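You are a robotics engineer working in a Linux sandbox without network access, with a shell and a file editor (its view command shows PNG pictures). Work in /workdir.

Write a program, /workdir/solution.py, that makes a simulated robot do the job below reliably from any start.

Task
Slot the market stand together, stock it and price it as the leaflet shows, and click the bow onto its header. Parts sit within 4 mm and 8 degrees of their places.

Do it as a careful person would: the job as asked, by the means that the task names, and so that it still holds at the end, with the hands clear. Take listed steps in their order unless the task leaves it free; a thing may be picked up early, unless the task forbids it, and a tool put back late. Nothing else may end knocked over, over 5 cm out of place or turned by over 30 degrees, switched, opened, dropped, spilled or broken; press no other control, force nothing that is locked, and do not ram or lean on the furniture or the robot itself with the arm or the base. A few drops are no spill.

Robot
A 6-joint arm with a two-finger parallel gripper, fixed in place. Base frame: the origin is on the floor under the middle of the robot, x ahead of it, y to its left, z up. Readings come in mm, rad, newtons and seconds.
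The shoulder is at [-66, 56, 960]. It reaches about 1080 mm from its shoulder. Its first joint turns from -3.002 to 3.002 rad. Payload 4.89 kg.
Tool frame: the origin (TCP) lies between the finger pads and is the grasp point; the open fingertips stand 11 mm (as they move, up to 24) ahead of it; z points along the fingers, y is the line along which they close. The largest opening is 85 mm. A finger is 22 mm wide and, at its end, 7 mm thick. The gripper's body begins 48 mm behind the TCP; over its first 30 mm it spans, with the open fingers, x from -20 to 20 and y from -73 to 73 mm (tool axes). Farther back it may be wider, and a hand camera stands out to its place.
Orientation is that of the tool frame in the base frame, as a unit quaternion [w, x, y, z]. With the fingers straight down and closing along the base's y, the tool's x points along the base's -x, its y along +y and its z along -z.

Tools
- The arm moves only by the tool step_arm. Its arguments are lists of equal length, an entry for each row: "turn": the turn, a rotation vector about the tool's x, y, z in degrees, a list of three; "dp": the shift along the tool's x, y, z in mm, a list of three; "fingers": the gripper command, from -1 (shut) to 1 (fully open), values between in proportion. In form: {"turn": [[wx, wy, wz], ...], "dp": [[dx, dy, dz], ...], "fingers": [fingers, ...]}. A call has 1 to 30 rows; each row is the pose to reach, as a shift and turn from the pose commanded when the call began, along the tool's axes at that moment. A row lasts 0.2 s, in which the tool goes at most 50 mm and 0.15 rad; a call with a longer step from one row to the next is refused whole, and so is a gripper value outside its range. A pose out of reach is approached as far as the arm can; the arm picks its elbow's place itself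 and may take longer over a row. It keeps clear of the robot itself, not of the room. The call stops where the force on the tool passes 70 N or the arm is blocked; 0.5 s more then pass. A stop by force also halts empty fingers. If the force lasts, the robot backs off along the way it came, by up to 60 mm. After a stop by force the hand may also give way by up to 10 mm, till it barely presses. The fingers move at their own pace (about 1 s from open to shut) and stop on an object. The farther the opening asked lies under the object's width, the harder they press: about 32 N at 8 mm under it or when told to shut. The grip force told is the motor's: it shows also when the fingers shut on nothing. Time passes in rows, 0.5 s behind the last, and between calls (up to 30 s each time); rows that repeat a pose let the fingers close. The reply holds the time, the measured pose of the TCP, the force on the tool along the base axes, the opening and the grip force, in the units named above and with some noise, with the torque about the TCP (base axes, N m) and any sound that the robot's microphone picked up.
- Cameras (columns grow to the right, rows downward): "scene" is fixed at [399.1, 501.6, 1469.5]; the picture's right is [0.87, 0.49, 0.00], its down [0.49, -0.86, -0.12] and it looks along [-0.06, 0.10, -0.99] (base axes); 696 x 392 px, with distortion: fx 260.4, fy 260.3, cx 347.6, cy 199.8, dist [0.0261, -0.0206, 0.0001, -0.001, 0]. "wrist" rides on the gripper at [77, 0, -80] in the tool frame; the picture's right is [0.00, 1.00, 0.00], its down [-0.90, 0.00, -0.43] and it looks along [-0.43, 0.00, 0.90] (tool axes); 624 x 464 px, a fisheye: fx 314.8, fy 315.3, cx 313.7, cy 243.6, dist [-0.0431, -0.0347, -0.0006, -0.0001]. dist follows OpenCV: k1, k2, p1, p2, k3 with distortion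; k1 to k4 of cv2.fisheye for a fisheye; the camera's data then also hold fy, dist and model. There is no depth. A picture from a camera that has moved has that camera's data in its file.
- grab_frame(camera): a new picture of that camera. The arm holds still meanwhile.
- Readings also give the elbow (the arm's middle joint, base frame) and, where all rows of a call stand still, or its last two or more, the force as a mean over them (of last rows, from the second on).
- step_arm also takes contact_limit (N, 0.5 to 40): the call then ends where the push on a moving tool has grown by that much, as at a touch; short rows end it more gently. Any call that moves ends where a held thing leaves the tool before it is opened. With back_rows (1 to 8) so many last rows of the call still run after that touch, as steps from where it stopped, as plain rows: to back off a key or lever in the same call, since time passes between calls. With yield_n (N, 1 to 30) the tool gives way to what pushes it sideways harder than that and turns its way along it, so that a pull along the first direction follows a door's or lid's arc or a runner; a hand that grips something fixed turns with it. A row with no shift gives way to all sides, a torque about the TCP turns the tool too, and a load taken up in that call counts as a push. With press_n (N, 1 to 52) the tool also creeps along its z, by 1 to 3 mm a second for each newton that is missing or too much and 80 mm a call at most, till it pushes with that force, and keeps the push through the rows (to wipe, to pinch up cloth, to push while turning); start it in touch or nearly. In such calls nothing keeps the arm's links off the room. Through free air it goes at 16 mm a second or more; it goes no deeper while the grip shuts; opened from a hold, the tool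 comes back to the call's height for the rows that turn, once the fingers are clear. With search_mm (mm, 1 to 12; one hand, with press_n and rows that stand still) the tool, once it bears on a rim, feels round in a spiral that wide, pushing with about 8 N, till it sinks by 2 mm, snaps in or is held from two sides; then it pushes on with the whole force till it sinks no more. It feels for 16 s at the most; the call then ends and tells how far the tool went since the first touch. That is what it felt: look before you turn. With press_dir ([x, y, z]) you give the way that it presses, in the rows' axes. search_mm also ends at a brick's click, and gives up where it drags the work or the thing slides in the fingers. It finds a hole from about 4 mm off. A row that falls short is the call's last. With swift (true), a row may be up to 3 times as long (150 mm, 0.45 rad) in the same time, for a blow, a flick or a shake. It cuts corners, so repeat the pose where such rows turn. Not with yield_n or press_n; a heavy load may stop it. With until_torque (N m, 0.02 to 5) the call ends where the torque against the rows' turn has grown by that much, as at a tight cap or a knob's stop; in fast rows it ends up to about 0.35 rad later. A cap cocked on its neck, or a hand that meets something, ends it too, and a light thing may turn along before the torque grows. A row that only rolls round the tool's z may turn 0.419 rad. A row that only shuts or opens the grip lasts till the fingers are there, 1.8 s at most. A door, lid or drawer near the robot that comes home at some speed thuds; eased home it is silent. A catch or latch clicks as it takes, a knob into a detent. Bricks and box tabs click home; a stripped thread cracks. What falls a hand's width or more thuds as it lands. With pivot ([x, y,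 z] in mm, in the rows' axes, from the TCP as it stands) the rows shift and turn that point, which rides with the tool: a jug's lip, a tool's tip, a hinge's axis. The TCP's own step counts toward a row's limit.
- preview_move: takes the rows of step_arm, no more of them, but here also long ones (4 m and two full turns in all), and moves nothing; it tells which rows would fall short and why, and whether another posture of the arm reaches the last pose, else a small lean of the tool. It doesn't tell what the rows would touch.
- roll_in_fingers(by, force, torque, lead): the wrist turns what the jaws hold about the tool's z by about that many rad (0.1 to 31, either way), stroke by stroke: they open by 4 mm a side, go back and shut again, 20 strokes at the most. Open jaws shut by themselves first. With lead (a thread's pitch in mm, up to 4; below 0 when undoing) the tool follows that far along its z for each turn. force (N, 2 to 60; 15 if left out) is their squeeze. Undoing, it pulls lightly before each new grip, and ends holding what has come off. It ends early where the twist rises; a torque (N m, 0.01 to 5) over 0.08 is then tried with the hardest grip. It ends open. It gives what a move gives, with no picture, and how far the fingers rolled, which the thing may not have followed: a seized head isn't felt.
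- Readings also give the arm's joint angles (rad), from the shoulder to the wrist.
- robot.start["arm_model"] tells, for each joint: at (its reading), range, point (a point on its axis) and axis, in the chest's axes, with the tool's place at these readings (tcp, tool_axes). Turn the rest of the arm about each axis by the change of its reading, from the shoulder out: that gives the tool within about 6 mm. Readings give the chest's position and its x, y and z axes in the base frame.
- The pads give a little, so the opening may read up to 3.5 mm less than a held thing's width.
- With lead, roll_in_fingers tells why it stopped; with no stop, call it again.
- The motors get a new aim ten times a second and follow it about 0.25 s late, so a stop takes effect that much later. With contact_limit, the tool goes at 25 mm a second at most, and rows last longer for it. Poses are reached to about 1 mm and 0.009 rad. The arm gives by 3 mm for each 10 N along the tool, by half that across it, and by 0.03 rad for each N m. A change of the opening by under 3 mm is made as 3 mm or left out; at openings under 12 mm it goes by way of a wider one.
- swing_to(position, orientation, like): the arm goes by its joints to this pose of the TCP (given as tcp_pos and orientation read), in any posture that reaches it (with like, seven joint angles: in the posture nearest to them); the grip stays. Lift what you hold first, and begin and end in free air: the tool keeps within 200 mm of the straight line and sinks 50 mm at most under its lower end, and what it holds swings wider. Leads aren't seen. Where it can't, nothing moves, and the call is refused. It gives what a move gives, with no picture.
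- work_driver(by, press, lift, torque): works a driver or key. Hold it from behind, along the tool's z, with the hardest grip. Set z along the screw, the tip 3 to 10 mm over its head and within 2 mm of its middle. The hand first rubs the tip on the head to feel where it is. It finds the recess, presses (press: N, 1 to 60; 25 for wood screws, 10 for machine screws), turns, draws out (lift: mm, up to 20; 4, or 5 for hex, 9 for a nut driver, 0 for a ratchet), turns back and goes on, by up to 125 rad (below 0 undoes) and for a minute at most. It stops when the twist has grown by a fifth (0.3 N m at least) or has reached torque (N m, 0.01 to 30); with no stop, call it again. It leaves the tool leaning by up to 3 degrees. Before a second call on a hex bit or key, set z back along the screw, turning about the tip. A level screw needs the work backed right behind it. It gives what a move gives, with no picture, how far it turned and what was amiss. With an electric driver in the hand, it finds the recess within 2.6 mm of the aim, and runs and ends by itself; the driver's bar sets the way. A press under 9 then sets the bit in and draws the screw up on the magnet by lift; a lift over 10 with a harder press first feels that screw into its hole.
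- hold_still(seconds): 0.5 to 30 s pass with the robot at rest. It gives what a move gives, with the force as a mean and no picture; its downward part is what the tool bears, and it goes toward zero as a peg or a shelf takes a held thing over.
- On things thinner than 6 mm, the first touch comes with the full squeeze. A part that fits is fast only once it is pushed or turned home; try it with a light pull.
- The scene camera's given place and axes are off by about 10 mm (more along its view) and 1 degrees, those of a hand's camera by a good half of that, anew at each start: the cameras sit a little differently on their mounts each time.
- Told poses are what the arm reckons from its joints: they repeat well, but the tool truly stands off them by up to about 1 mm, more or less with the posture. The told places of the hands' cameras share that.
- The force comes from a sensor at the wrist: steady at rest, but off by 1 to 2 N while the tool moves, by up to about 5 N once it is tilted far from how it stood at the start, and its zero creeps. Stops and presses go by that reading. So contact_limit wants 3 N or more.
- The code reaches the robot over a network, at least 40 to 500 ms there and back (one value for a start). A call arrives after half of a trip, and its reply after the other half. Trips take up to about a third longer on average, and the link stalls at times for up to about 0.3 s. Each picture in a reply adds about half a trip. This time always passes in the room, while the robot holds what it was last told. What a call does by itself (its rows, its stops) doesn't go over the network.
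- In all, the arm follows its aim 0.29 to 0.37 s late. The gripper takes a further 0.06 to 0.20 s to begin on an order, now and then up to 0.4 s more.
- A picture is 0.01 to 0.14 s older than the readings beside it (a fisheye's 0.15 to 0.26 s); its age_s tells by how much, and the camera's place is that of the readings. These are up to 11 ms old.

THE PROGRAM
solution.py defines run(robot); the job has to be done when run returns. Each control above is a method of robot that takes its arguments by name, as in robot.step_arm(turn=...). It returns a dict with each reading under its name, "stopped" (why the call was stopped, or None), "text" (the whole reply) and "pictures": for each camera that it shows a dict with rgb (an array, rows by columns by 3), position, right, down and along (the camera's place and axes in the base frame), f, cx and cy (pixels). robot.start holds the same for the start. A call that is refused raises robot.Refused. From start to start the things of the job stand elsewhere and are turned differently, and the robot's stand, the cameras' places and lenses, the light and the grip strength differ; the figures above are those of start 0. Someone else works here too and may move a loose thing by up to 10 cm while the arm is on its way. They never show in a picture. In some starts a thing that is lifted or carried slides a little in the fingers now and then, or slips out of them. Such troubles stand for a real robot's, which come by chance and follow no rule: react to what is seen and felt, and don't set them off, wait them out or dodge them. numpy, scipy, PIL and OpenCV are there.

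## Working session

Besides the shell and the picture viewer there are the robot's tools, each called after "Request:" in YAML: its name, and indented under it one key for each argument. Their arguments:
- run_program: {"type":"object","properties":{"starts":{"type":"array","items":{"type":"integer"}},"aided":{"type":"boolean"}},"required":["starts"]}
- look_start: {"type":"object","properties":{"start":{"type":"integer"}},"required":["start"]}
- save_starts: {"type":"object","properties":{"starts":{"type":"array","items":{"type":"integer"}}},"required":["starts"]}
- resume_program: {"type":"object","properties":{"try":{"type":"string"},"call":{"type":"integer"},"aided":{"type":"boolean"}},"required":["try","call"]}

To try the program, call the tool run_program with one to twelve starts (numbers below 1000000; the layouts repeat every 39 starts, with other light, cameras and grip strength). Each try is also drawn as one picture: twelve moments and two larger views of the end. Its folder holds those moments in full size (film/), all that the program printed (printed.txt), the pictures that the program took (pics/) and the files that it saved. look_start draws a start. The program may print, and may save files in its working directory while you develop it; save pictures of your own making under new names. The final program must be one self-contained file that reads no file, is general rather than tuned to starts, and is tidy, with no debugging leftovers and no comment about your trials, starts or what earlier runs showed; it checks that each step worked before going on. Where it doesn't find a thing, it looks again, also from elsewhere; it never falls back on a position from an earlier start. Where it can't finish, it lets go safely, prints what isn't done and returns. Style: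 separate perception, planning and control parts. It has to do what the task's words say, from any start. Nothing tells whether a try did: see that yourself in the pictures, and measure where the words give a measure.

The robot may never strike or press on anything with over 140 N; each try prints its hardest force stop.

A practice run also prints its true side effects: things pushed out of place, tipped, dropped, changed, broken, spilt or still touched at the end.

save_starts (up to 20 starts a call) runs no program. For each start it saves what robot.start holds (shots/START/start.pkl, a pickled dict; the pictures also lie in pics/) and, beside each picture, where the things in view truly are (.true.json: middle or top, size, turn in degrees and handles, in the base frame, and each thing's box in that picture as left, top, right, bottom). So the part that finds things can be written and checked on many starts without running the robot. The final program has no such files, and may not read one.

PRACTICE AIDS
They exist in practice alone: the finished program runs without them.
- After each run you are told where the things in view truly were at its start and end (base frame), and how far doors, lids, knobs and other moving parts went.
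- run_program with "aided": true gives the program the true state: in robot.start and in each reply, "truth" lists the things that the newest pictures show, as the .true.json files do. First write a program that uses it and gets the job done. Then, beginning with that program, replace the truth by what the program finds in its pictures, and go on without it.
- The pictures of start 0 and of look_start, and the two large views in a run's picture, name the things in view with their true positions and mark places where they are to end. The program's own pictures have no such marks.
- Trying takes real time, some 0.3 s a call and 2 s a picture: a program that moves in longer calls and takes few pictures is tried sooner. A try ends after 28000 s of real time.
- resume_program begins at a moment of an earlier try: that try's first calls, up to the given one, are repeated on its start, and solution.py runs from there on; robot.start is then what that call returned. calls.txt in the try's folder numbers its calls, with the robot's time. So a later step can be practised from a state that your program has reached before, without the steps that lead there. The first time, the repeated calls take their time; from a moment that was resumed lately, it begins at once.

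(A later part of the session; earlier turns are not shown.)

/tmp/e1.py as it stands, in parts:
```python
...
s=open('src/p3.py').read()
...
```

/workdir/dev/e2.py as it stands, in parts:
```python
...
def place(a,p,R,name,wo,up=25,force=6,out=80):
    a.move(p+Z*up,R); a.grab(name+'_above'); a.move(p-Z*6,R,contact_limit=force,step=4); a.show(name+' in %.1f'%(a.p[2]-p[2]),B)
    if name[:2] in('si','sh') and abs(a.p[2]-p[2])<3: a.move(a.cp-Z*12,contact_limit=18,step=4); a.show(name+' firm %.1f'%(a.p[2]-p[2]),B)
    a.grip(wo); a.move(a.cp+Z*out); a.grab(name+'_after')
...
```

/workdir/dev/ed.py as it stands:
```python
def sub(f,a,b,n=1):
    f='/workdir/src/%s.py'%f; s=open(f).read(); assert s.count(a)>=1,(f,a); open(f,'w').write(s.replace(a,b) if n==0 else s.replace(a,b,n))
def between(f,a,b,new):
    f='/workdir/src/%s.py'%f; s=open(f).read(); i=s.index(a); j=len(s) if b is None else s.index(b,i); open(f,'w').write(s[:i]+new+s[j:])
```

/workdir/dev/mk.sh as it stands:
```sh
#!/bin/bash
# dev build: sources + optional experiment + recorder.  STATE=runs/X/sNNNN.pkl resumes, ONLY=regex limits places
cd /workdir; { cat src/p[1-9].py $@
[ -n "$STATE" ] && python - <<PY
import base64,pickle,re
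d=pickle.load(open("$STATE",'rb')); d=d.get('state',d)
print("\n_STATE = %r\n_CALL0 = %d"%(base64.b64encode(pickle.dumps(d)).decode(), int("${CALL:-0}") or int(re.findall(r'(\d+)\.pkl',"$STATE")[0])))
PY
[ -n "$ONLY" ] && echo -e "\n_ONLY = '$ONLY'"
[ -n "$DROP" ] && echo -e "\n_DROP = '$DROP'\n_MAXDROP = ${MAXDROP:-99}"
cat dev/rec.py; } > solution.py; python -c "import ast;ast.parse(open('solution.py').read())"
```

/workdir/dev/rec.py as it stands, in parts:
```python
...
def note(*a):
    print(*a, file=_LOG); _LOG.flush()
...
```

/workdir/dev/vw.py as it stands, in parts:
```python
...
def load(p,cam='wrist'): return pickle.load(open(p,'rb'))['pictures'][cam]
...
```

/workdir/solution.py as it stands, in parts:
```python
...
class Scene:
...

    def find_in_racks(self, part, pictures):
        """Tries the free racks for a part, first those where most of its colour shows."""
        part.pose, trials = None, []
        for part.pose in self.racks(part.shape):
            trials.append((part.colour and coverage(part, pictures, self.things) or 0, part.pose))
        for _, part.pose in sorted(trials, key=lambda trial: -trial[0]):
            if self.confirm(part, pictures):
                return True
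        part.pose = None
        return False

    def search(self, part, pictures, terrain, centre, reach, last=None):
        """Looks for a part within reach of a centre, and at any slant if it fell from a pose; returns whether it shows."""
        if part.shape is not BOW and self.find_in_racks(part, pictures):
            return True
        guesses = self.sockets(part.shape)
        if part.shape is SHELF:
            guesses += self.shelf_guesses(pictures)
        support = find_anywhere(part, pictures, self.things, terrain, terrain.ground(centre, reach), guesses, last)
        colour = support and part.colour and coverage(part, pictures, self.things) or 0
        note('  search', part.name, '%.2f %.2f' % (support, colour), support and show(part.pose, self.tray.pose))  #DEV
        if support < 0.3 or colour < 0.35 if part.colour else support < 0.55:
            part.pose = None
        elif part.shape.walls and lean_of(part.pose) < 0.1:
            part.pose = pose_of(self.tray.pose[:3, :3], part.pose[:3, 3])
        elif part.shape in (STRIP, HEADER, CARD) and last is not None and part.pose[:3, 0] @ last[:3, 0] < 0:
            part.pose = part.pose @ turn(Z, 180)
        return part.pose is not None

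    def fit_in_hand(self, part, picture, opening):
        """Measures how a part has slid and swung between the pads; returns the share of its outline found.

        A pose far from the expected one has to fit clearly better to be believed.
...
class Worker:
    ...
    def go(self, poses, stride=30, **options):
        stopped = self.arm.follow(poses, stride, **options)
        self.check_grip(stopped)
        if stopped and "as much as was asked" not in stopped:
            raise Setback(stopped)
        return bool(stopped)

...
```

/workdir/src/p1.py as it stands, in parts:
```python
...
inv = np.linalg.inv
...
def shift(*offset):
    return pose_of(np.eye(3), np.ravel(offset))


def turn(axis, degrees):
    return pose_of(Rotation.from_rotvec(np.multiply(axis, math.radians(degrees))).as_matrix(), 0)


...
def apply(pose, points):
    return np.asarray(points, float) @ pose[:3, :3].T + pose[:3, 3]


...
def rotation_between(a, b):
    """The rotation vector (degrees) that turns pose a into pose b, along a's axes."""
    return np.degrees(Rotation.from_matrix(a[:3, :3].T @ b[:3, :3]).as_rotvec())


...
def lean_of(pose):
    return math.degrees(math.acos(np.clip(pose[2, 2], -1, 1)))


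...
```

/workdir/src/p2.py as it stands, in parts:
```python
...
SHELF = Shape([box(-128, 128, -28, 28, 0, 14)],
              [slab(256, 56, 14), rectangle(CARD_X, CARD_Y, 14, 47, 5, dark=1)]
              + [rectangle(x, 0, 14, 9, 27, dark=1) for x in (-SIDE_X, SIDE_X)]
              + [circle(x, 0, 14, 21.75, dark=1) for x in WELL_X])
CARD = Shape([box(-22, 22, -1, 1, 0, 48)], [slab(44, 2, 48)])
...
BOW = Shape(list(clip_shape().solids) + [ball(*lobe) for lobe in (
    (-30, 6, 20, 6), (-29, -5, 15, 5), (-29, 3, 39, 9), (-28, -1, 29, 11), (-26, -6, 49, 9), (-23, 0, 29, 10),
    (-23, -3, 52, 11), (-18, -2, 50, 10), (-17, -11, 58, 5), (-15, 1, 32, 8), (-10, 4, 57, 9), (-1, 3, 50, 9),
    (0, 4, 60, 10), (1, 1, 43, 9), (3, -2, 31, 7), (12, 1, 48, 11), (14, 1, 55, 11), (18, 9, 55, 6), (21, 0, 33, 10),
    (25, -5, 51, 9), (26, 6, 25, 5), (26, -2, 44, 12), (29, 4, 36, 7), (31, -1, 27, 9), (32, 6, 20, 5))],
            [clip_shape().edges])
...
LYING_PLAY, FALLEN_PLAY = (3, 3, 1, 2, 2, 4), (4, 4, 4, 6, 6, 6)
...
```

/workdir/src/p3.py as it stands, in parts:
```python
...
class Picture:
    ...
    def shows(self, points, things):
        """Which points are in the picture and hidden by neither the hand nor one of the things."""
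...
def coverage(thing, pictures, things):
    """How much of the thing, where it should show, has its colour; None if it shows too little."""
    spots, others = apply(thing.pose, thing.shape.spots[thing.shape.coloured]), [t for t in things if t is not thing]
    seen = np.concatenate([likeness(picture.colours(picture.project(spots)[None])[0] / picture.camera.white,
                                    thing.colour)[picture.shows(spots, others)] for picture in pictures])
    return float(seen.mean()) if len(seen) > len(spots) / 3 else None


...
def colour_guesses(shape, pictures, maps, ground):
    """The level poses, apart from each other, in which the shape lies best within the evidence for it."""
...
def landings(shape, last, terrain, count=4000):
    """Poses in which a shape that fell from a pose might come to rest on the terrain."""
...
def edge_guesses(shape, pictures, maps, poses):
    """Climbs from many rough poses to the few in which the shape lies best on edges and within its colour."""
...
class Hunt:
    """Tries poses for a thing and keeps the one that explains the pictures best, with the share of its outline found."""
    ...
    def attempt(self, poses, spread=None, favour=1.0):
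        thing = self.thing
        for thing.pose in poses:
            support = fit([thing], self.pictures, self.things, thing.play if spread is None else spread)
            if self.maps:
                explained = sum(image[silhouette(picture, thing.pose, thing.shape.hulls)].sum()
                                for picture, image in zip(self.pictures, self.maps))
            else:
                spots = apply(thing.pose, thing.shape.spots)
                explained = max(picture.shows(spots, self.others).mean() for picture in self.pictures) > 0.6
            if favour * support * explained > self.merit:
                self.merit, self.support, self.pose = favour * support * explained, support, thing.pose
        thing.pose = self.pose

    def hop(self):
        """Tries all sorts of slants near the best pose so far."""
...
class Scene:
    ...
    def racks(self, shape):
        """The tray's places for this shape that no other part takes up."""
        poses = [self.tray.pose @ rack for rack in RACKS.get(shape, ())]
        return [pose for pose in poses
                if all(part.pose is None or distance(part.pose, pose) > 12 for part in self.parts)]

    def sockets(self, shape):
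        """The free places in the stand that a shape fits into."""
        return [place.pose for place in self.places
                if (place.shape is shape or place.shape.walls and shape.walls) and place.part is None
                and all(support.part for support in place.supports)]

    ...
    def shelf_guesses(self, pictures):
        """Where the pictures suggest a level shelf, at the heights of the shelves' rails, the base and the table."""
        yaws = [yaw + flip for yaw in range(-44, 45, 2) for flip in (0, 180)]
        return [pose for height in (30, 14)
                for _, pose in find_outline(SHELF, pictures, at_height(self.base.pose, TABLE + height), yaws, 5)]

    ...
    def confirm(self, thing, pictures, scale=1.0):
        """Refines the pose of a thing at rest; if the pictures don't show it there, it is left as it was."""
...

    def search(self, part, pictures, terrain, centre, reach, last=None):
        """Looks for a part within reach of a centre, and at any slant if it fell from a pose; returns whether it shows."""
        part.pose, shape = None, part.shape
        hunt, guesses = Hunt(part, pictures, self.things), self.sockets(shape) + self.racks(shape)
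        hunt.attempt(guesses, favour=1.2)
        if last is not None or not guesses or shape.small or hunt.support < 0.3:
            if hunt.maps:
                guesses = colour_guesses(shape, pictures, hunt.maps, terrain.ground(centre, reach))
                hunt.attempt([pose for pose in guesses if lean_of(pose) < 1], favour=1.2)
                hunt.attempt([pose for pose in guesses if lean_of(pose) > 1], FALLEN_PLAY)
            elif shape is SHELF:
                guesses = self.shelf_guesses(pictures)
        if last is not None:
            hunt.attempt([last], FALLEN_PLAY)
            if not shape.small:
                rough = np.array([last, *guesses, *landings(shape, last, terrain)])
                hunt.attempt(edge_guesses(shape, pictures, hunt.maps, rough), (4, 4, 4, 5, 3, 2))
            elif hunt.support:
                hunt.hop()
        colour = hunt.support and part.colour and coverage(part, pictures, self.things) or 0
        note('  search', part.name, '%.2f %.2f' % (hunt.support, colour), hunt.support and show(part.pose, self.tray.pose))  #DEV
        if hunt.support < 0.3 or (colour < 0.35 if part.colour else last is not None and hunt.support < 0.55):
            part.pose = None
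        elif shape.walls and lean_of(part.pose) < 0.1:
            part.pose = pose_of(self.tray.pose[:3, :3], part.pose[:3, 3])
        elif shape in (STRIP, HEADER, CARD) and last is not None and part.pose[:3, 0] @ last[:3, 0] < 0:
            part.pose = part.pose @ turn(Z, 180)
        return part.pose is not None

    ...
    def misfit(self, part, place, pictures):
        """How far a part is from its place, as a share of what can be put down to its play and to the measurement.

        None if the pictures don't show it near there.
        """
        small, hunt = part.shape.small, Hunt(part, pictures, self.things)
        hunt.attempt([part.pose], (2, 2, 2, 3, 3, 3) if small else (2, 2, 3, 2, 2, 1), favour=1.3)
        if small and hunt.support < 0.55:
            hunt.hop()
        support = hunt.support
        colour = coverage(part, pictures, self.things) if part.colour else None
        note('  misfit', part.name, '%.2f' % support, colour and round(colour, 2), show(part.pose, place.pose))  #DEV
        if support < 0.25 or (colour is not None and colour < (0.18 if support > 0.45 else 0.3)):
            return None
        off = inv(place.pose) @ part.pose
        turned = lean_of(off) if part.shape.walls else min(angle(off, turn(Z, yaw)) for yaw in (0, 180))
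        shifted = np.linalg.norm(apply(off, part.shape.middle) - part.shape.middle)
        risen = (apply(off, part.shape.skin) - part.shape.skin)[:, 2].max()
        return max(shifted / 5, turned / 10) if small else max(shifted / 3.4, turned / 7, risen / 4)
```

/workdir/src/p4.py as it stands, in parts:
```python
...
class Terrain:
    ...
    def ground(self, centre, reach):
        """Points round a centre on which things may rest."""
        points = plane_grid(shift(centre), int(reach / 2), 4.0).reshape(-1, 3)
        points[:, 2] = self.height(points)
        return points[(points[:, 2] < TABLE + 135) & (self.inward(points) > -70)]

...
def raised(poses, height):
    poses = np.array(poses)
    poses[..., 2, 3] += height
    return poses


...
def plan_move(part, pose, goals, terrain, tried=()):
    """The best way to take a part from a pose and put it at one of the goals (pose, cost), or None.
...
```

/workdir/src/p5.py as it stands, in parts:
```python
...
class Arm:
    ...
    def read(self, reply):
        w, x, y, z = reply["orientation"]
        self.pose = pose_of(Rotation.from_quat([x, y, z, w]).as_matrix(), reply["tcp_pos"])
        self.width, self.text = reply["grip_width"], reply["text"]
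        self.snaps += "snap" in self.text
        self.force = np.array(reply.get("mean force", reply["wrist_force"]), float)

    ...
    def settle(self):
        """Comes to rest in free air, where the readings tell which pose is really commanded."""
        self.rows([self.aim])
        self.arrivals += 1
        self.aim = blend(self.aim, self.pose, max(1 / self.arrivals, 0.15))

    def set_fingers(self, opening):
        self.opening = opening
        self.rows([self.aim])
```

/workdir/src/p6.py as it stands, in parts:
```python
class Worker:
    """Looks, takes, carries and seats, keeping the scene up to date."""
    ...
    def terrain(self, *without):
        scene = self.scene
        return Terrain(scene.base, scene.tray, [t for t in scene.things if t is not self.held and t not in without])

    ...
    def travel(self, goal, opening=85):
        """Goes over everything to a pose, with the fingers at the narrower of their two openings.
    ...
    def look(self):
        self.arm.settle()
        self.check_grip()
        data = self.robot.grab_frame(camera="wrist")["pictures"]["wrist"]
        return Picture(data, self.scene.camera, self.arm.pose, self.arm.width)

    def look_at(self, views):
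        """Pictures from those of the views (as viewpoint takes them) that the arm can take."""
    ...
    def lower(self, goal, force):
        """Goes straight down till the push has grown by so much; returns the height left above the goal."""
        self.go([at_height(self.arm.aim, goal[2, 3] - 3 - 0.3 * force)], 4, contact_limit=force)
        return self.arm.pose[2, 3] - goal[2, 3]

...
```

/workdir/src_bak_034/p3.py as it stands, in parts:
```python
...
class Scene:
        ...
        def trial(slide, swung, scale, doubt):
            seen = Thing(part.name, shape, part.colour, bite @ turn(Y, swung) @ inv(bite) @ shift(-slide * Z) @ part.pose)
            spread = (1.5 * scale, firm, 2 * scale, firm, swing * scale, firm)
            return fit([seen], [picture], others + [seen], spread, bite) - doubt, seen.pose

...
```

```bash
cd /workdir; cat > /tmp/e6.py <<'EOF'
exec(open('/workdir/dev/ed.py').read())
between('p3','''    def search(self, part''','''        colour = hunt.support and part.colour''','''    def find_in_racks(self, part, pictures):
        """Tries the free racks for a part, first those where most of its colour shows."""
        part.pose, trials = None, []
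        for part.pose in self.racks(part.shape):
            trials.append((part.colour and coverage(part, pictures, self.things) or 0, part.pose))
        for _, part.pose in sorted(trials, key=lambda trial: -trial[0]):
            if self.confirm(part, pictures):
                return True
        part.pose = None
        return False

    def search(self, part, pictures, terrain, centre, reach, last=None):
        """Looks for a part within reach of a centre, and at any slant if it fell from a pose; returns whether it shows."""
        shape, racked = part.shape, self.find_in_racks(part, pictures)
        if racked and last is None and shape is not BOW:
            return True
        hunt, guesses = Hunt(part, pictures, self.things), []
        hunt.attempt([part.pose] * racked + self.sockets(shape), favour=1.2)
        if hunt.maps and (shape is BOW or not racked):
            guesses = colour_guesses(shape, pictures, hunt.maps, terrain.ground(centre, reach))
            hunt.attempt([pose for pose in guesses if lean_of(pose) < 1], favour=1.2)
            hunt.attempt([pose for pose in guesses if lean_of(pose) > 1], FALLEN_PLAY)
        elif shape is SHELF:
            guesses = self.shelf_guesses(pictures)
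        if last is not None:
            hunt.attempt([last], FALLEN_PLAY)
            if not shape.small:
                rough = np.array([last, *guesses, *landings(shape, last, terrain)])
                hunt.attempt(edge_guesses(shape, pictures, hunt.maps, rough), (4, 4, 4, 5, 3, 2))
            elif 0 < hunt.support < 0.6:
                hunt.hop()
''')
sub('p3','''        if hunt.support < 0.3 or (colour < 0.35 if part.colour else last is not None and hunt.support < 0.55):''','''        if (hunt.support < 0.3 or colour < 0.35) if part.colour else hunt.support < 0.55:''')
sub('p3','''        if small and hunt.support < 0.55:''','''        if part.shape is CARD and hunt.support < 0.6:''')
sub('p3','''            if favour * support * explained > self.merit:
                self.merit, self.support, self.pose = favour * support * explained, support, thing.pose
''','''            merit = favour * support * max(explained, 0) ** 0.7
            if merit > self.merit:
                self.merit, self.support, self.pose = merit, support, thing.pose
''')
EOF
python /tmp/e6.py; python dev/t37.py survey $(cd runs; ls -d 040_* 038_*) > /tmp/o1 & ls runs/040_start3917 | grep -v pkl; python - <<'EOF'
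exec(open('/workdir/dev/tv.py').read())
for run in sorted(glob.glob('runs/038_*')+glob.glob('runs/034_*')):
    H={}
    for f in sorted(glob.glob(run+'/p*.pkl'))[70:]:
        tr=pickle.load(open(f,'rb')).get('truth') or []
        for c in tr:
            if 'price' in c['name'] and c['centre'][2]>820:
                sh=[s for s in tr if 'shelf' in s['name'] and abs(c['centre'][2]-s['centre'][2]-21)<6]
                if sh:
                    d=apply(turn(Z,-sh[0]['yaw']),np.array(c['centre'])-sh[0]['centre'])-(78.2,-8,21)
                    if abs(d[0])<8 and abs(d[2])<3:
                        h=H.setdefault(c['name'][:1],[])
                        if not h or abs(h[-1][1]-d[1])>.5: h.append((int(f[-7:-4]),round(float(d[1]),1)))
    print(run[-4:],H)
EOF
wait; cat /tmp/o1 | cut -c1-200 | grep '|'
```

```text
calls.txt
film
film.png
log.txt
pics
printed.txt
solution.py
steps.txt
1201 {'y': [(71, -3.4), (75, -0.5)], 'g': [(79, 0.9)]}
1220 {'y': [(89, -3.3), (93, 0.2)], 'g': [(97, -2.6), (101, 0.2)]}
1270 {'y': [(75, 0.3)], 'g': [(79, 1.0), (86, 0.3), (87, 1.0)]}
1315 {'y': [(84, 1.2)], 'g': [(88, -0.2)]}
1351 {'y': [(85, -0.5), (106, 0.2)], 'g': [(89, 2.3), (97, 3.1), (101, 2.3), (106, -1.9), (116, -3.3)]}
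1401 {'y': [(78, 0.2), (90, -0.5), (94, 0.2)], 'g': [(82, 0.2)]}
1442 {'y': [(112, -2.4), (132, -1.7)], 'g': [(116, -3.8), (120, -1.0), (132, -1.8)]}
1452 {'y': [(89, 0.2), (105, 0.9)], 'g': [(93, -2.6), (97, 0.9)]}
1502 {'y': [(89, 0.2), (100, 3.6)], 'g': [(93, 3.1), (100, -2.8)]}
1551 {}
2340 {'y': [(98, -2.0), (137, -1.3)], 'g': [(103, -0.6), (137, 0.1)]}
2380 {'y': [(91, 0.2), (96, -0.5)], 'g': [(96, -4.0), (137, -2.6)]}
2422 {}
2462 {'y': [(101, -2.6), (122, -3.3)], 'g': [(106, 0.9)]}
2502 {'y': [(91, 1.6)], 'g': [(96, 0.2), (106, -0.5)]}
2542 {'y': [(97, -0.4)], 'g': [(102, -1.8)]}
2582 {'y': [(104, -0.4)], 'g': [(109, 0.4)]}
2623 {'y': [(99, 0.1)], 'g': [(104, -0.6)]}
2664 {'y': [(98, 3.1)], 'g': [(103, -1.2)]}
2704 {'y': [(91, 0.4)], 'g': [(96, -1.1)]}
2744 {'y': [(91, 0.2), (119, -1.2)], 'g': [(96, -0.5), (119, -1.2)]}
2785 {'y': [(91, 0.9), (106, 1.6)], 'g': [(96, 0.2), (106, 0.9)]}
038_start2380 5s  | bow 0.43 0.91 [ 0.67 -3.86 -3.91] [-7.88 -1.8 3.32]
038_start2422 5s  | bow 0.49 0.94 [-1. -0.66 -1.3 ] [ 0.25 2. -0.95]
038_start2462 5s  | blue lotion 0.17 0.87 False
038_start2582 5s  | blue lotion 0.06 0.84 False
038_start2744 5s  | bow 0.55 0.95 [ 0.41 0.73 -0.01] [-1.13 0.84 -0.03]
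040_start4206 5s  | bow 0.52 0.96 [-0.67 -5.46 1.75] [-12.28 -0.13 -1.89]
040_start4247 5s  | blue lotion 0.30 0.46 False
040_start4291 5s  | bow 0.57 0.99 [ 1.56 13.49 -0.72] [12.87 -2.4 -2.38]
```

```bash
cd /workdir; grep -n -B3 "FILL green card\|FILL header" runs/040_start4365/log.txt | cut -c1-120; ls runs/040_start4365/s0*.pkl | tail -7 | tr '\n' ' '; cat > dev/x_card.py <<'EOF'


def _build_x(w):
    c = w.scene; place = next(p for p in c.places if p.name == 'yellow card'); part = place.part; home = place.pose
    def watch(tag, n=4):
        o = []
        P = w.look_at([(apply(home, (0, 0, 24)), 170, 0, 20, 40)])
        for k in range(n):
            if k: P = [w.look()]
            tr = w.robot.truth; t = next(t for t in tr if t['name'] == 'yellow price card'); s = min((x for x in tr if 'shelf' in x['name']), key=lambda x: abs(x['centre'][2] - 815))
            d = apply(turn(Z, -s['yaw']), np.array(t['centre']) - s['centre']) - (78.2, -8, 21)
            part.pose = home; h = Hunt(part, P, c.things); h.attempt([home @ turn(X, a) for a in (0, 8, -8)], (1, 1, 0.3, 5, 0.5, 2))
            off = inv(home) @ part.pose
            o.append('y%.1f|%.2f b%.1f l%.1f' % (d[1], h.support, off[1, 3], rotation_between(np.eye(4), off)[0]))
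        note('CARD', tag, *o)
    watch('as is', 8)
    for y, lean in ((0, 0), (0, 6), (0, -6), (1, 0), (-1, 0), (1, 5), (0, 0)):
        plan = plan_move(part, home, [(home, 0)], w.terrain(part))
        w.travel(raised(home @ plan.grip, 30), 24); w.go([home @ plan.grip], 6); w.arm.set_fingers(0)
        w.go([raised(home @ plan.grip, 3)]); w.go([raised(home @ shift(0, y, 0) @ turn(X, lean) @ plan.grip, 3)]); w.arm.settle()
        w.lower(home @ plan.grip, 4); w.arm.set_fingers(14); w.go([raised(w.arm.aim, 30)])
        watch('y %s lean %s' % (y, lean))
    return {}
Worker.build = _build_x
EOF
S=$(grep "FILL green card" runs/040_start4365/log.txt | head -1 | awk '{print $NF}'); echo $S; STATE=runs/040_start4365/s0$S.pkl dev/mk.sh dev/x_card.py
```

```text
358-   pic 92 call 525 t 873.3
359-  misfit yellow card 0.66 0.67 [-0.3 -2.6 -2.2] [ 3.6 -0.3 -0.3]
360-  confirm yellow card 0.24 0.73 [-0.7 -0.2  0. ] [0.2 0.  0. ]
361:FILL green card after call 525
--
460-   pic 113 call 692 t 1136.4
461-  misfit blue card 0.69 0.8 [ 0.8 -2.6 -2.1] [ 3.9 -0.4  0.2]
462-  confirm blue card 0.29 0.79 [ 0.5 -0.  -0. ] [ 0. -0. -0.]
463:FILL header after call 692
runs/040_start4365/s0438.pkl runs/040_start4365/s0467.pkl runs/040_start4365/s0497.pkl runs/040_start4365/s0525.pkl runs/040_start4365/s0664.pkl runs/040_start4365/s0692.pkl runs/040_start4365/s0720.pkl 525
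```

```bash
cd /workdir && ls && ls runs | tail -20 && wc -l src/*.py && cat dev/mk.sh && cat dev/x_card.py
```

```text
dev
pics
runs
shots
solution.py
src
src_bak_034
src_bak_037
src_bak_039
start0
view
038_start2744
038_start2785
039_start3017
039_start3058
039_start3100
039_start3141
039_start3183
039_start3224
040_start3917
040_start3957
040_start3999
040_start4040
040_start4080
040_start4126
040_start4166
040_start4206
040_start4247
040_start4288
040_start4291
040_start4365
   87 src/p1.py
  275 src/p2.py
  643 src/p3.py
  321 src/p4.py
   64 src/p5.py
  504 src/p6.py
 1894 total
#!/bin/bash
# dev build: sources + optional experiment + recorder.  STATE=runs/X/sNNNN.pkl resumes, ONLY=regex limits places
cd /workdir; { cat src/p[1-9].py $@
[ -n "$STATE" ] && python - <<PY
import base64,pickle,re
d=pickle.load(open("$STATE",'rb')); d=d.get('state',d)
print("\n_STATE = %r\n_CALL0 = %d"%(base64.b64encode(pickle.dumps(d)).decode(), int("${CALL:-0}") or int(re.findall(r'(\d+)\.pkl',"$STATE")[0])))
PY
[ -n "$ONLY" ] && echo -e "\n_ONLY = '$ONLY'"
[ -n "$DROP" ] && echo -e "\n_DROP = '$DROP'\n_MAXDROP = ${MAXDROP:-99}"
cat dev/rec.py; } > solution.py; python -c "import ast;ast.parse(open('solution.py').read())"


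def _build_x(w):
    c = w.scene; place = next(p for p in c.places if p.name == 'yellow card'); part = place.part; home = place.pose
    def watch(tag, n=4):
        o = []
        P = w.look_at([(apply(home, (0, 0, 24)), 170, 0, 20, 40)])
        for k in range(n):
            if k: P = [w.look()]
            tr = w.robot.truth; t = next(t for t in tr if t['name'] == 'yellow price card'); s = min((x for x in tr if 'shelf' in x['name']), key=lambda x: abs(x['centre'][2] - 815))
            d = apply(turn(Z, -s['yaw']), np.array(t['centre']) - s['centre']) - (78.2, -8, 21)
            part.pose = home; h = Hunt(part, P, c.things); h.attempt([home @ turn(X, a) for a in (0, 8, -8)], (1, 1, 0.3, 5, 0.5, 2))
            off = inv(home) @ part.pose
            o.append('y%.1f|%.2f b%.1f l%.1f' % (d[1], h.support, off[1, 3], rotation_between(np.eye(4), off)[0]))
        note('CARD', tag, *o)
    watch('as is', 8)
    for y, lean in ((0, 0), (0, 6), (0, -6), (1, 0), (-1, 0), (1, 5), (0, 0)):
        plan = plan_move(part, home, [(home, 0)], w.terrain(part))
        w.travel(raised(home @ plan.grip, 30), 24); w.go([home @ plan.grip], 6); w.arm.set_fingers(0)
        w.go([raised(home @ plan.grip, 3)]); w.go([raised(home @ shift(0, y, 0) @ turn(X, lean) @ plan.grip, 3)]); w.arm.settle()
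        w.lower(home @ plan.grip, 4); w.arm.set_fingers(14); w.go([raised(w.arm.aim, 30)])
        watch('y %s lean %s' % (y, lean))
    return {}
Worker.build = _build_x
```

```bash
cd /workdir && cat src/p6.py
```

```text
class Worker:
    """Looks, takes, carries and seats, keeping the scene up to date."""

    def __init__(self, robot):
        self.robot, self.arm, self.scene = robot, Arm(robot), Scene()
        self.held = self.grip = self.gripped = self.origin = self.tray_home = None
        self.tried, self.upset = [], False

    def terrain(self, *without):
        scene = self.scene
        return Terrain(scene.base, scene.tray, [t for t in scene.things if t is not self.held and t not in without])

    # ---- moving and looking ----

    def check_grip(self, stopped=None):
        """Keeps the held part's pose up to date; the fingertips draw it along as their opening changes."""
        part, width = self.held, self.arm.width
        if part is None:
            return
        if "left the tool" in (stopped or "") or width < self.gripped - 5 - HANDLING[part.shape].give:
            part.pose, self.held = self.arm.pose @ inv(self.grip), None
            note('DROP', part.name, show(part.pose, self.scene.base.pose))  #DEV
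            self.scene.lose(part)
            self.upset = True
            raise Setback("it slipped out of the fingers")
        self.grip, self.gripped = self.grip @ shift(0, 0, tip_depth(self.gripped) - tip_depth(width)), width
        part.pose = self.arm.pose @ inv(self.grip)

    def go(self, poses, stride=30, **options):
        stopped = self.arm.follow(poses, stride, **options)
        self.check_grip(stopped)
        if stopped and "as much as was asked" not in stopped:
            raise Setback(stopped)
        return bool(stopped)

    def travel(self, goal, opening=85):
        """Goes over everything to a pose, with the fingers at the narrower of their two openings.

        A held part comes down at the end as gently as if it might touch.
        """
        arm, terrain = self.arm, self.terrain()
        load = apply(inv(self.grip), self.held.shape.skin) if self.held else None
        for sag in (14, 7, 0) if self.held else (0,):
            path = route(arm.aim, goal, terrain, min(arm.width, opening), load, sag)
            if path is not None:
                break
        else:
            raise Setback("there is no free way")
        if self.held:
            self.go(path[:1], 14)
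            self.go(path[1:-1], 24)
            if self.go(path[-1:], 6, contact_limit=8):
                raise Setback("it met something on the way")
        else:
            change = 1 if opening < arm.width else -1
            self.go(path[:change], 45)
            if abs(opening - arm.opening) > 1:
                arm.set_fingers(opening)
            self.go(path[change:], 45)

    def look(self):
        self.arm.settle()
        self.check_grip()
        data = self.robot.grab_frame(camera="wrist")["pictures"]["wrist"]
        return Picture(data, self.scene.camera, self.arm.pose, self.arm.width)

    def look_at(self, views):
        """Pictures from those of the views (as viewpoint takes them) that the arm can take."""
        pictures = []
        for view in views:
            pose = viewpoint(self.terrain(), *view)
            if pose is not None:
                with contextlib.suppress(Setback):
                    self.travel(pose)
                pictures.append(self.look())
        if not pictures:
            raise Setback("there is no place to look from")
        return pictures

    def overview(self, bearing):
        """Pictures from high above the table, on both sides of a bearing; and a frame on the table there."""
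        spots = [apply(turn(Z, bearing + side), (750, 0, TABLE)) for side in (18, 0, -18)]
        pictures = []
        for spot in spots:
            pose = viewpoint(None, spot, 540, 0, 15)
            ends = np.linspace(*[np.r_[inv(facing(p[:3, 3]))[1, 3], yaw_of(facing(p[:3, 3])), p[2, 3], attitude(p)]
                                 for p in (self.arm.aim, pose)], 9)[1:]
            arc = np.array([apply(turn(Z, yaw), (0, -out, z)) for out, yaw, z in ends[:, :3]])
            self.go(attitude_poses(arc, ends[:, 3:]), 45)
            pictures.append(self.look())
        return pictures, facing(spots[1])

    def survey(self):
        """Finds the kit, calibrates the camera on it, and finds its parts."""
        scene, watch = self.scene, self.robot.start["pictures"]["scene"]
        self.arm.opening = 85
        self.go([at_height(self.arm.aim, max(self.arm.aim[2, 3], 1150))])
        aimed = watch["position"] + watch["along"] * (TABLE - watch["position"][2]) / watch["along"][2]
        for further in (0, 35, -35, 70, -70):
            bearing = float(np.clip(yaw_of(facing(aimed)) + 90 + further, -120, 120))
            pictures, frame = self.overview(bearing)
            if scene.find_base_and_tray(pictures, frame):
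                break
        else:
            raise Setback("the base and the tray were not found")
        if abs(yaw_of(facing(scene.base.middle)) + 90 - bearing) > 12:
            pictures, frame = self.overview(yaw_of(facing(scene.base.middle)) + 90)
            scene.find_base_and_tray(pictures, frame)
        base, tray = scene.base.pose, scene.tray.pose
        on_tray = self.look_at([(apply(tray, (30, -10, 20)), 400, 0, 15), (apply(tray, (30, -30, 20)), 400, -60, 10),
                                (apply(tray, (30, -60, 20)), 330, 0, 30)])
        on_base = self.look_at([(apply(base, (0, 0, 18)), 380, -80, 5), (apply(base, (-40, -20, 18)), 290, 0, 15),
                                (apply(base, (-40, -20, 18)), 340, 70, 5), (apply(base, (-150, 160, 50)), 380, 0, 50)])
        pictures += on_tray + on_base
        support = calibrate(scene.camera, pictures, [scene.base, scene.tray], scene.things)
        note('calibrate', support, show(scene.camera.mount))  #DEV
        scene.find_shelves(pictures)
        shelves = [part for part in scene.loose(SHELF) if part.pose is not None]
        if not shelves:
            raise Setback("the shelves were not found")
        among = np.mean([shelf.middle for shelf in shelves], 0)
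        on_shelves = self.look_at([(among, 330, 0, 15), (among, 330, 70, 10)])
        scene.find_shelves(on_base + on_shelves)
        shelves = [part for part in scene.loose(SHELF) if part.pose is not None]
        support = calibrate(scene.camera, on_tray + on_base + on_shelves, [scene.base] + shelves, scene.things)
        note('calibrate', support, show(scene.camera.mount), len(shelves))  #DEV
        if support < 0.55:
            raise Setback("the camera could not be calibrated")
        balance_white(scene.camera, on_base + on_shelves, shelves, scene.things)
        scene.find_leaflet(pictures + on_shelves)
        fit([scene.tray], on_tray, scene.things, (4, 4, 0, 0, 0, 2))
        terrain = self.terrain(*scene.parts)
        for part in scene.loose(SIDE, HEADER, STRIP, CARD, BOW, CANDLE, FIZZER, LOTION):
            scene.search(part, on_tray + on_base * (part.shape is SIDE), terrain, scene.tray.middle, 260)
        self.tray_home = scene.tray.pose

    def find(self, part):
        """Looks for a part that isn't where it was expected: near there first, then all over the table."""
        scene, last = self.scene, part.pose
        near = scene.tray.middle if last is None else part.middle
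        near[2] = self.terrain(part).height(near).clip(TABLE, TABLE + 120)
        across = [apply(scene.base.pose, (x, -30, 20)) for x in (-300, 0, 300)]
        for views, centre, reach in (([(near, 330, 0, 15), (near, 330, -50, 5), (near, 300, 50, 35)], near, 200),
                                     ([(spot, 420, 0, 25) for spot in across], across[1], 650),
                                     ([(spot, 380, 70, 0) for spot in across[::-1]], across[1], 650)):
            pictures = self.look_at(views)
            part.pose, part.astray = None, False
            scene.track_tray(pictures)
            scene.audit(pictures)
            terrain = self.terrain(*(other for other in scene.loose(*PLAY) if other.shape.small))
            if scene.search(part, pictures, terrain, centre, reach, last):
                spot, span, found = part.middle, 220 if part.shape.small else 300, part.pose
                pictures = self.look_at([(spot, span, 0, 5), (spot, span, 0, 10, -35), (spot, span, 0, 45),
                                         (spot, span, 0, 10, 35)])
                if scene.search(part, pictures, terrain, spot, 60, found):
                    return

    def round_up(self, wanted=()):
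        """Finds the parts that are astray, and those of the wanted ones that are missing or lie at a slant."""
        for part in [*wanted, *(part for part in self.scene.parts if part not in wanted)]:
            if part.astray or part in wanted and (part.pose is None or lean_of(part.pose) > 15):
                self.find(part)

    # ---- taking and putting ----

    def take(self, part, plan):
        """Brings the fingers round a part and shuts them on it."""
        arm, scene = self.arm, self.scene

        def grasp():
            return part.pose @ leaning(plan.lean) @ plan.grip

        def over(height):
            return shift(height * way_out(part.pose @ plan.grip)) @ grasp()

        planned = grasp()
        self.tried.append(planned)
        rise = self.terrain().lift(planned, hand_points(int(plan.opening), plan.width), 8)
        rise = float(np.clip(rise + 25 * abs(planned[2, 1]), 20, 45))
        self.travel(over(rise), plan.opening)
        above = self.look()
        if not scene.confirm(part, [above]):
            scene.lose(part)
            raise Setback("it is not where it was seen")
        if distance(grasp(), planned) > 8 or scene.audit([above], part):
            raise Setback("things have been moved")
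        self.go([over(rise - 3)])
        self.go([grasp()], 6, contact_limit=5)
        if distance(arm.pose, grasp()) > 4:
            self.back_out(part, rise, "the fingers met something")
        close, planned = self.look(), grasp()
        if not scene.confirm(part, [close], 0.6) or distance(grasp(), planned) > 4:
            self.back_out(part, rise, "it has been moved")
        scene.confirm(part, [above, close], 0.4)
        give = HANDLING[part.shape].give
        arm.opening = plan.width if give else 0
        arm.rows([grasp()])
        arm.settle()
        note('  gripped', part.name, arm.width, show(arm.pose, grasp()))  #DEV
        if not -5 < arm.width - plan.width < 3 + give:
            arm.set_fingers(plan.opening)
            self.back_out(part, rise, "the fingers did not get it")
        off = inv(grasp()) @ arm.pose
        self.grip = plan.grip @ twist(np.r_[off[:3, 3], rotation_between(np.eye(4), off)] * (1, 0, 1, 0, 1, 0))
        self.held, self.gripped, self.origin = part, arm.width, part.pose

    def back_out(self, part, rise, reason):
        self.scene.lose(part)
        self.go([shift(rise * way_out(self.arm.pose)) @ self.arm.pose])
        raise Setback(reason)

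    def let_go(self, part):
        self.held = None
        self.arm.set_fingers(release_opening(self.arm.width + HANDLING[part.shape].give))

    def lower(self, goal, force):
        """Goes straight down till the push has grown by so much; returns the height left above the goal."""
        self.go([at_height(self.arm.aim, goal[2, 3] - 3 - 0.3 * force)], 4, contact_limit=force)
        return self.arm.pose[2, 3] - goal[2, 3]

    def put_back(self):
        """Returns the held part to where it was taken from; failing that, sets it down where it is."""
        part, goal = self.held, self.origin @ self.grip
        try:
            self.travel(raised(goal, HANDLING[part.shape].entry + 8))
            if self.lower(goal, 4) > 3:
                self.wiggle(goal, 3 * goal[:3, 1], 4)
        except Setback:
            if self.held:
                self.arm.follow([at_height(self.arm.aim, TABLE)], 4, contact_limit=4)
        self.let_go(part)
        self.scene.lose(part)

    def wiggle(self, goal, way, force):
        """Presses down lightly while rocking to and fro; returns the height left above the goal."""
        centre = at_height(goal, self.arm.aim[2, 3])
        poses = [shift(share * way) @ centre for share in (0, 0.5, 1, 0.5, 0, -0.5, -1, -0.5, 0)]
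        self.check_grip(self.arm.rows(poses, press_n=force, press_dir=(-self.arm.aim[2, :3]).tolist()))
        return self.arm.pose[2, 3] - goal[2, 3]

    def sight(self, place=None, least=0.0):
        """Measures the held part, and what it goes onto, in one picture; so much of its outline has to show.

        A card shows only its edge, which tells nothing.
        """
        picture, scene, part = self.look(), self.scene, self.held
        if part.shape is not CARD and scene.fit_in_hand(part, picture, self.arm.width) < least:
            raise Setback("it has shifted in the fingers")
        self.grip = inv(part.pose) @ self.arm.pose
        if place:
            before = place.pose
            scene.track_stand([picture], 0.5)
            for support in place.supports:
                scene.confirm(support.part, [picture], 0.25)
            note('  place moved', show(place.pose, before))  #DEV

    def hover(self, goal, height):
        """Comes to rest over a goal, feeling its way there, and ends with a small step down."""
        if self.go([raised(goal, height + 1)], 6, contact_limit=6):
            self.go([raised(self.arm.aim, 6)], 6)
        self.arm.settle()
        self.go([raised(self.arm.aim, -1)])

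    def seat(self, place, variant):
        """Feels the held part into its place and pushes it home."""
        handling = HANDLING[place.shape]
        across = [(0, 1.5), (0, -1.5)] + ([(3, 0), (-3, 0), (6, 0), (-6, 0)] if place.shape is CARD else
                                          [(1.5, 0), (-1.5, 0), (0, 3), (0, -3)])
        for attempt, (x, y) in enumerate([(0, 0), (0, 0), *across]):
            if attempt % 3 == 1:
                self.sight(place)
            goal = place.pose @ shift(x, y, 0) @ variant @ self.grip
            self.hover(goal, handling.entry + 4)
            left = self.lower(goal, 4)
            note('  seat', attempt, 'left %.1f' % left, self.arm.force)  #DEV
            for way in (place.pose[:3, 1], place.pose[:3, 0]):
                if left > handling.home:
                    left = self.wiggle(goal, 2.5 * way, 4)
                    note('    wiggle %.1f' % left, self.arm.force)  #DEV
            if left < handling.home + 4.5:
                left = self.lower(goal, handling.push - 4)
                note('    firm %.1f' % left, self.arm.force)  #DEV
            if left < handling.home + 0.4 * attempt:
                return
            self.go([raised(self.arm.aim, max(handling.entry - left, 0) + 6)], 10)
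        raise Setback("it does not go into its place")

    def click(self, place, variant):
        """Probes for the header's edge with the bow's clip, and pushes till the clip snaps.

        A picture tells least along its line of sight, so a clip that touches early is taken to be farther along that.
        """
        arm, handling, snaps = self.arm, HANDLING[BOW], self.arm.snaps
        for attempt, y in enumerate((0, 0, 0, 1.3, -1.3, 2.6, -2.6, 3.9, -3.9, 5.2, -5.2)):
            if attempt % 3 == 2:
                self.sight(place, 0.3)
            goal = place.pose @ shift(0, y, 0) @ variant @ self.grip
            self.hover(goal, handling.entry + 4)
            left = self.lower(goal, 3)
            note('  seat', attempt, 'left %.1f' % left, self.arm.force)  #DEV
            sight = unit((self.held.pose - arm.pose @ CAMERA_IN_TOOL)[:3, 3])
            if left > handling.entry + 1.5 and sight[2] < -0.4:
                self.grip = inv(shift(sight * (handling.entry - left) / sight[2]) @ self.held.pose) @ arm.pose
            elif handling.home < left < handling.entry - 1:
                left = self.wiggle(goal, 2 * place.pose[:3, 1], 4)
                note('    wiggle %.1f' % left, self.arm.force)  #DEV
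            x = tip = 0
            for change in (0, 0, 1, -1, 2, -2) if left < handling.entry - 2 else ():
                if arm.snaps == snaps:
                    x, tip = (x, 10 * change) if left > 4.5 else (1.5 * change, tip)
                    spot = place.pose @ shift(x, y, 3) @ turn(X, tip) @ shift(0, 0, -3) @ variant @ self.grip
                    self.go([raised(arm.aim, 2), raised(spot, left + 2)], 4)
                    left = max(self.lower(spot, handling.push), 1)
                    note('    firm %.1f' % (self.arm.pose[2, 3] - spot[2, 3]), self.arm.force, 'click', x, tip)  #DEV
            if arm.snaps > snaps:
                return
            self.go([raised(arm.aim, max(handling.entry - left, 0) + 6)], 10)
        raise Setback("it does not click on")

    def slide(self, handle, group, way):
        """Slides a group of things over the table by one of them."""
        plan = plan_move(handle, handle.pose, [(handle.pose, 0)], self.terrain(handle), self.tried)
        if plan is None:
            raise Setback("there is no way to take it")
        note('PULL', handle.name, way, 'cost %.1f' % plan.cost)  #DEV
        self.take(handle, plan)
        start, poses, self.held = self.arm.pose, [thing.pose for thing in group], None
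        self.arm.follow([shift(way) @ start], 4, contact_limit=25)
        for thing, pose in zip(group, poses):
            thing.pose = shift((self.arm.pose - start)[:3, 3] * (1, 1, 0)) @ pose
        self.let_go(handle)
        spot, before = group[0].middle, group[0].pose
        pictures = self.look_at([(spot, 330, 0, 15), (spot, 330, -60, 10)])
        for scale in (4, 1):
            support = fit(group, pictures, self.scene.things, scale * np.array((1.5, 1.5, 0, 0, 0, 0.5)))
        note('  pulled', support, show(group[0].pose, poses[0]), show(group[0].pose, before))  #DEV

    def set_aside(self, part):
        """Takes a part that lies in the way to a free spot."""
        self.round_up([part])
        plan = part.pose is not None and plan_regrip(part, None, self.scene, self.terrain(part), self.tried)
        if not plan:
            raise Setback(f"the {part.name} is in the way")
        self.move(part, plan, None, True)

    def bring_within_reach(self, place):
        """Before a place is filled, pulls the stand by a shelf or the tray by a card holder, if a board needs that."""
        scene, by_stand = self.scene, place.shape is SHELF
        wanted = next(other for other in scene.places if other.shape is (HEADER if by_stand else place.shape))
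        boards, shelves = scene.loose(wanted.shape), [part for part in scene.stand if part.shape is SHELF]
        self.round_up(boards)
        if not boards or boards[0].pose is None or lean_of(boards[0].pose) > 15:
            return
        terrain = Terrain(scene.base, scene.tray, [scene.leaflet])
        stand, tray = plan_pulls(boards[0], wanted, terrain, (0, 20, 40) if by_stand and shelves else (0,))
        if stand:
            self.slide(shelves[0], scene.stand, -stand * scene.base.pose[:3, 1])
        elif not by_stand and tray:
            for part in scene.before_tray(tray):
                self.persist(part.name, lambda _: self.set_aside(part), 2)
            self.slide(scene.tray, scene.tray_load, -tray * scene.tray.pose[:3, 1])

    def return_tray(self):
        way = (self.tray_home - self.scene.tray.pose)[:3, 3]
        if np.linalg.norm(way) > 30:
            self.round_up()
            self.slide(self.scene.tray, self.scene.tray_load, way)

    def move(self, part, plan, place, wary):
        """Takes a part and puts it at the plan's goal, which is in a place or (with None) on a free spot.

        While wary, a part that can't be made out between the fingers is not carried on.
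        """
        note('MOVE', part.name, 'cost %.1f' % plan.cost, apply(plan.grip, [0, 0, tip_depth(plan.width)]).round(), plan.lean, plan.opening, attitude(plan.goal @ plan.grip).round(), '' if place else 'REST')  #DEV
        entry, variant = HANDLING[part.shape].entry, place and inv(place.pose) @ plan.goal
        least = wary * (0.45 if part.shape is BOW else 0.3 if part.shape.walls else 0)
        self.take(part, plan)
        closing = self.arm.aim[:3, 1]
        self.go([shift(16 * unit(1.1 * Z - closing[2] * closing)) @ self.arm.aim], 6)
        self.sight()
        over = raised(plan.goal @ self.grip, entry + 18)
        self.travel(over if posture(over)[0] > 4 else raised(over, -10))
        self.sight(place, least)
        if place is None:
            self.lower(plan.goal @ self.grip, 4)
        elif part.shape is BOW:
            self.click(place, variant)
        else:
            self.seat(place, variant)
        self.let_go(part)
        part.pose = place.pose @ variant if place else plan.goal

    def inspect(self, part, place):
        """Whether a part sits in its place, as seen from the front or, if that leaves a doubt, from more sides."""
        span = 200 if part.shape.small else 300
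        scene, expected, pictures = self.scene, part.pose, []
        for views in ([(0, 40)], [(-60, 15), (50, 30)]):
            part.pose = expected
            pictures += self.look_at([(part.middle, span, *view) for view in views])
            scene.track_stand(pictures)
            misfit = scene.misfit(part, place, pictures)
            if misfit is not None and (misfit < 1 or part.shape is BOW):
                part.pose = expected
                scene.confirm(part, pictures, 0.4)
                scene.audit(pictures, part)
                return True
        if misfit is None:
            scene.lose(part)
        return False

    def choose(self, place, parts):
        """The part to move next, its plan, and the place that this fills, unless it is only set down for a new grip."""
        goals = goals_in(place)
        moves = [(plan_move(part, part.pose, goals, self.terrain(part), self.tried), part, place) for part in parts]
        for part in parts:
            if (part.shape is BOW or part.shape not in RACKS) and all(plan is None or plan.cost > 9 for plan, *_ in moves):
                moves.append((plan_regrip(part, goals, self.scene, self.terrain(part), self.tried), part, None))
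        moves = [move for move in moves if move[0]]
        if not moves:
            raise Setback("there is no way to take it")
        return min(moves, key=lambda move: move[0].cost)

    def try_to_fill(self, place, wary):
        scene = self.scene
        parts = [part for part in scene.loose(place.shape) if part.colour == place.colour]
        self.round_up(parts)
        if self.upset:
            self.review()
        parts = [part for part in parts if part.pose is not None]
        if not parts:
            raise Setback("it was not found")
        for part in parts:
            if part.shape is not BOW and distance(part.pose, place.pose) < 3 and self.inspect(part, place):
                place.part = part
                return
        plan, part, target = self.choose(place, parts)
        self.move(part, plan, target, wary)
        if target and self.inspect(part, place):
            place.part = part

    def persist(self, name, step, tries, done=lambda: True):
        """Repeats a step, given the number of the try, till it is done; returns why it isn't, else None."""
        reasons = []
        for attempt in range(tries):
            try:
                step(attempt)
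                if done():
                    return None
                reasons.append("it does not sit right")
            except Setback as setback:
                reasons.append(str(setback))
                if self.held:
                    self.put_back()
            note('SET', name, reasons[-1])  #DEV
            if reasons.count("it was not found") + reasons.count("there is no way to take it") > 1:
                break
        return reasons[-1]

    def fill(self, place):
        """Gets a fitting part into a place; returns why that failed, else None."""
        self.tried = []
        if place.shape in (STRIP, HEADER) or place.name == "middle shelf":
            self.persist("reach", lambda _: self.bring_within_reach(place), 2)
        return self.persist(place.name, lambda attempt: self.try_to_fill(place, attempt < 2), 8, lambda: place.part)

    def review(self):
        """Looks the stand over from three sides, and inspects the parts on top that seem to have been upset."""
        scene, spot, self.upset = self.scene, apply(self.scene.base.pose, (0, 0, 110)), False
        pictures = self.look_at([(spot, 300, -50, 20), (spot, 300, 40, 30), (spot, 300, 0, 50)])
        scene.track_stand(pictures, 2)
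        bearing = [support for place in scene.places if place.part for support in place.supports]
        for place in scene.places:
            if place.part and place not in bearing:
                part, expected = place.part, place.part.pose
                misfit, part.pose = scene.misfit(part, place, pictures), expected
                if (misfit is None or misfit > 1.2) and not self.inspect(part, place):
                    scene.lose(part)
        self.round_up()

    def build(self):
        """Fills the places in the leaflet's order; returns what is left undone, with the reasons."""
        places, undone = self.scene.places, {}
        for _ in range(2):
            for _ in range(2 * len(places)):
                place = next((p for p in places if p.part is None and p.name not in undone), None)
                if place is None:
                    break
                reason = self.fill(place) if all(s.part for s in place.supports) else "what it rests on is missing"
                if reason:
                    undone[place.name] = reason
            self.persist("review", lambda _: self.review(), 2)
            if all(place.part for place in places):
                break
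        self.persist("tray", lambda _: self.return_tray(), 3)
        return {place.name: undone.get(place.name, "it does not sit right") for place in places if place.part is None}


def run(robot):
    worker = Worker(robot)
    reason = worker.persist("survey", lambda _: worker.survey(), 3)
    undone = {"the whole stand": reason} if reason else worker.build()
    for name, reason in undone.items():
        print(f"Not done: {name}, as {reason}.")
        note('SET not done', name, reason)  #DEV
```

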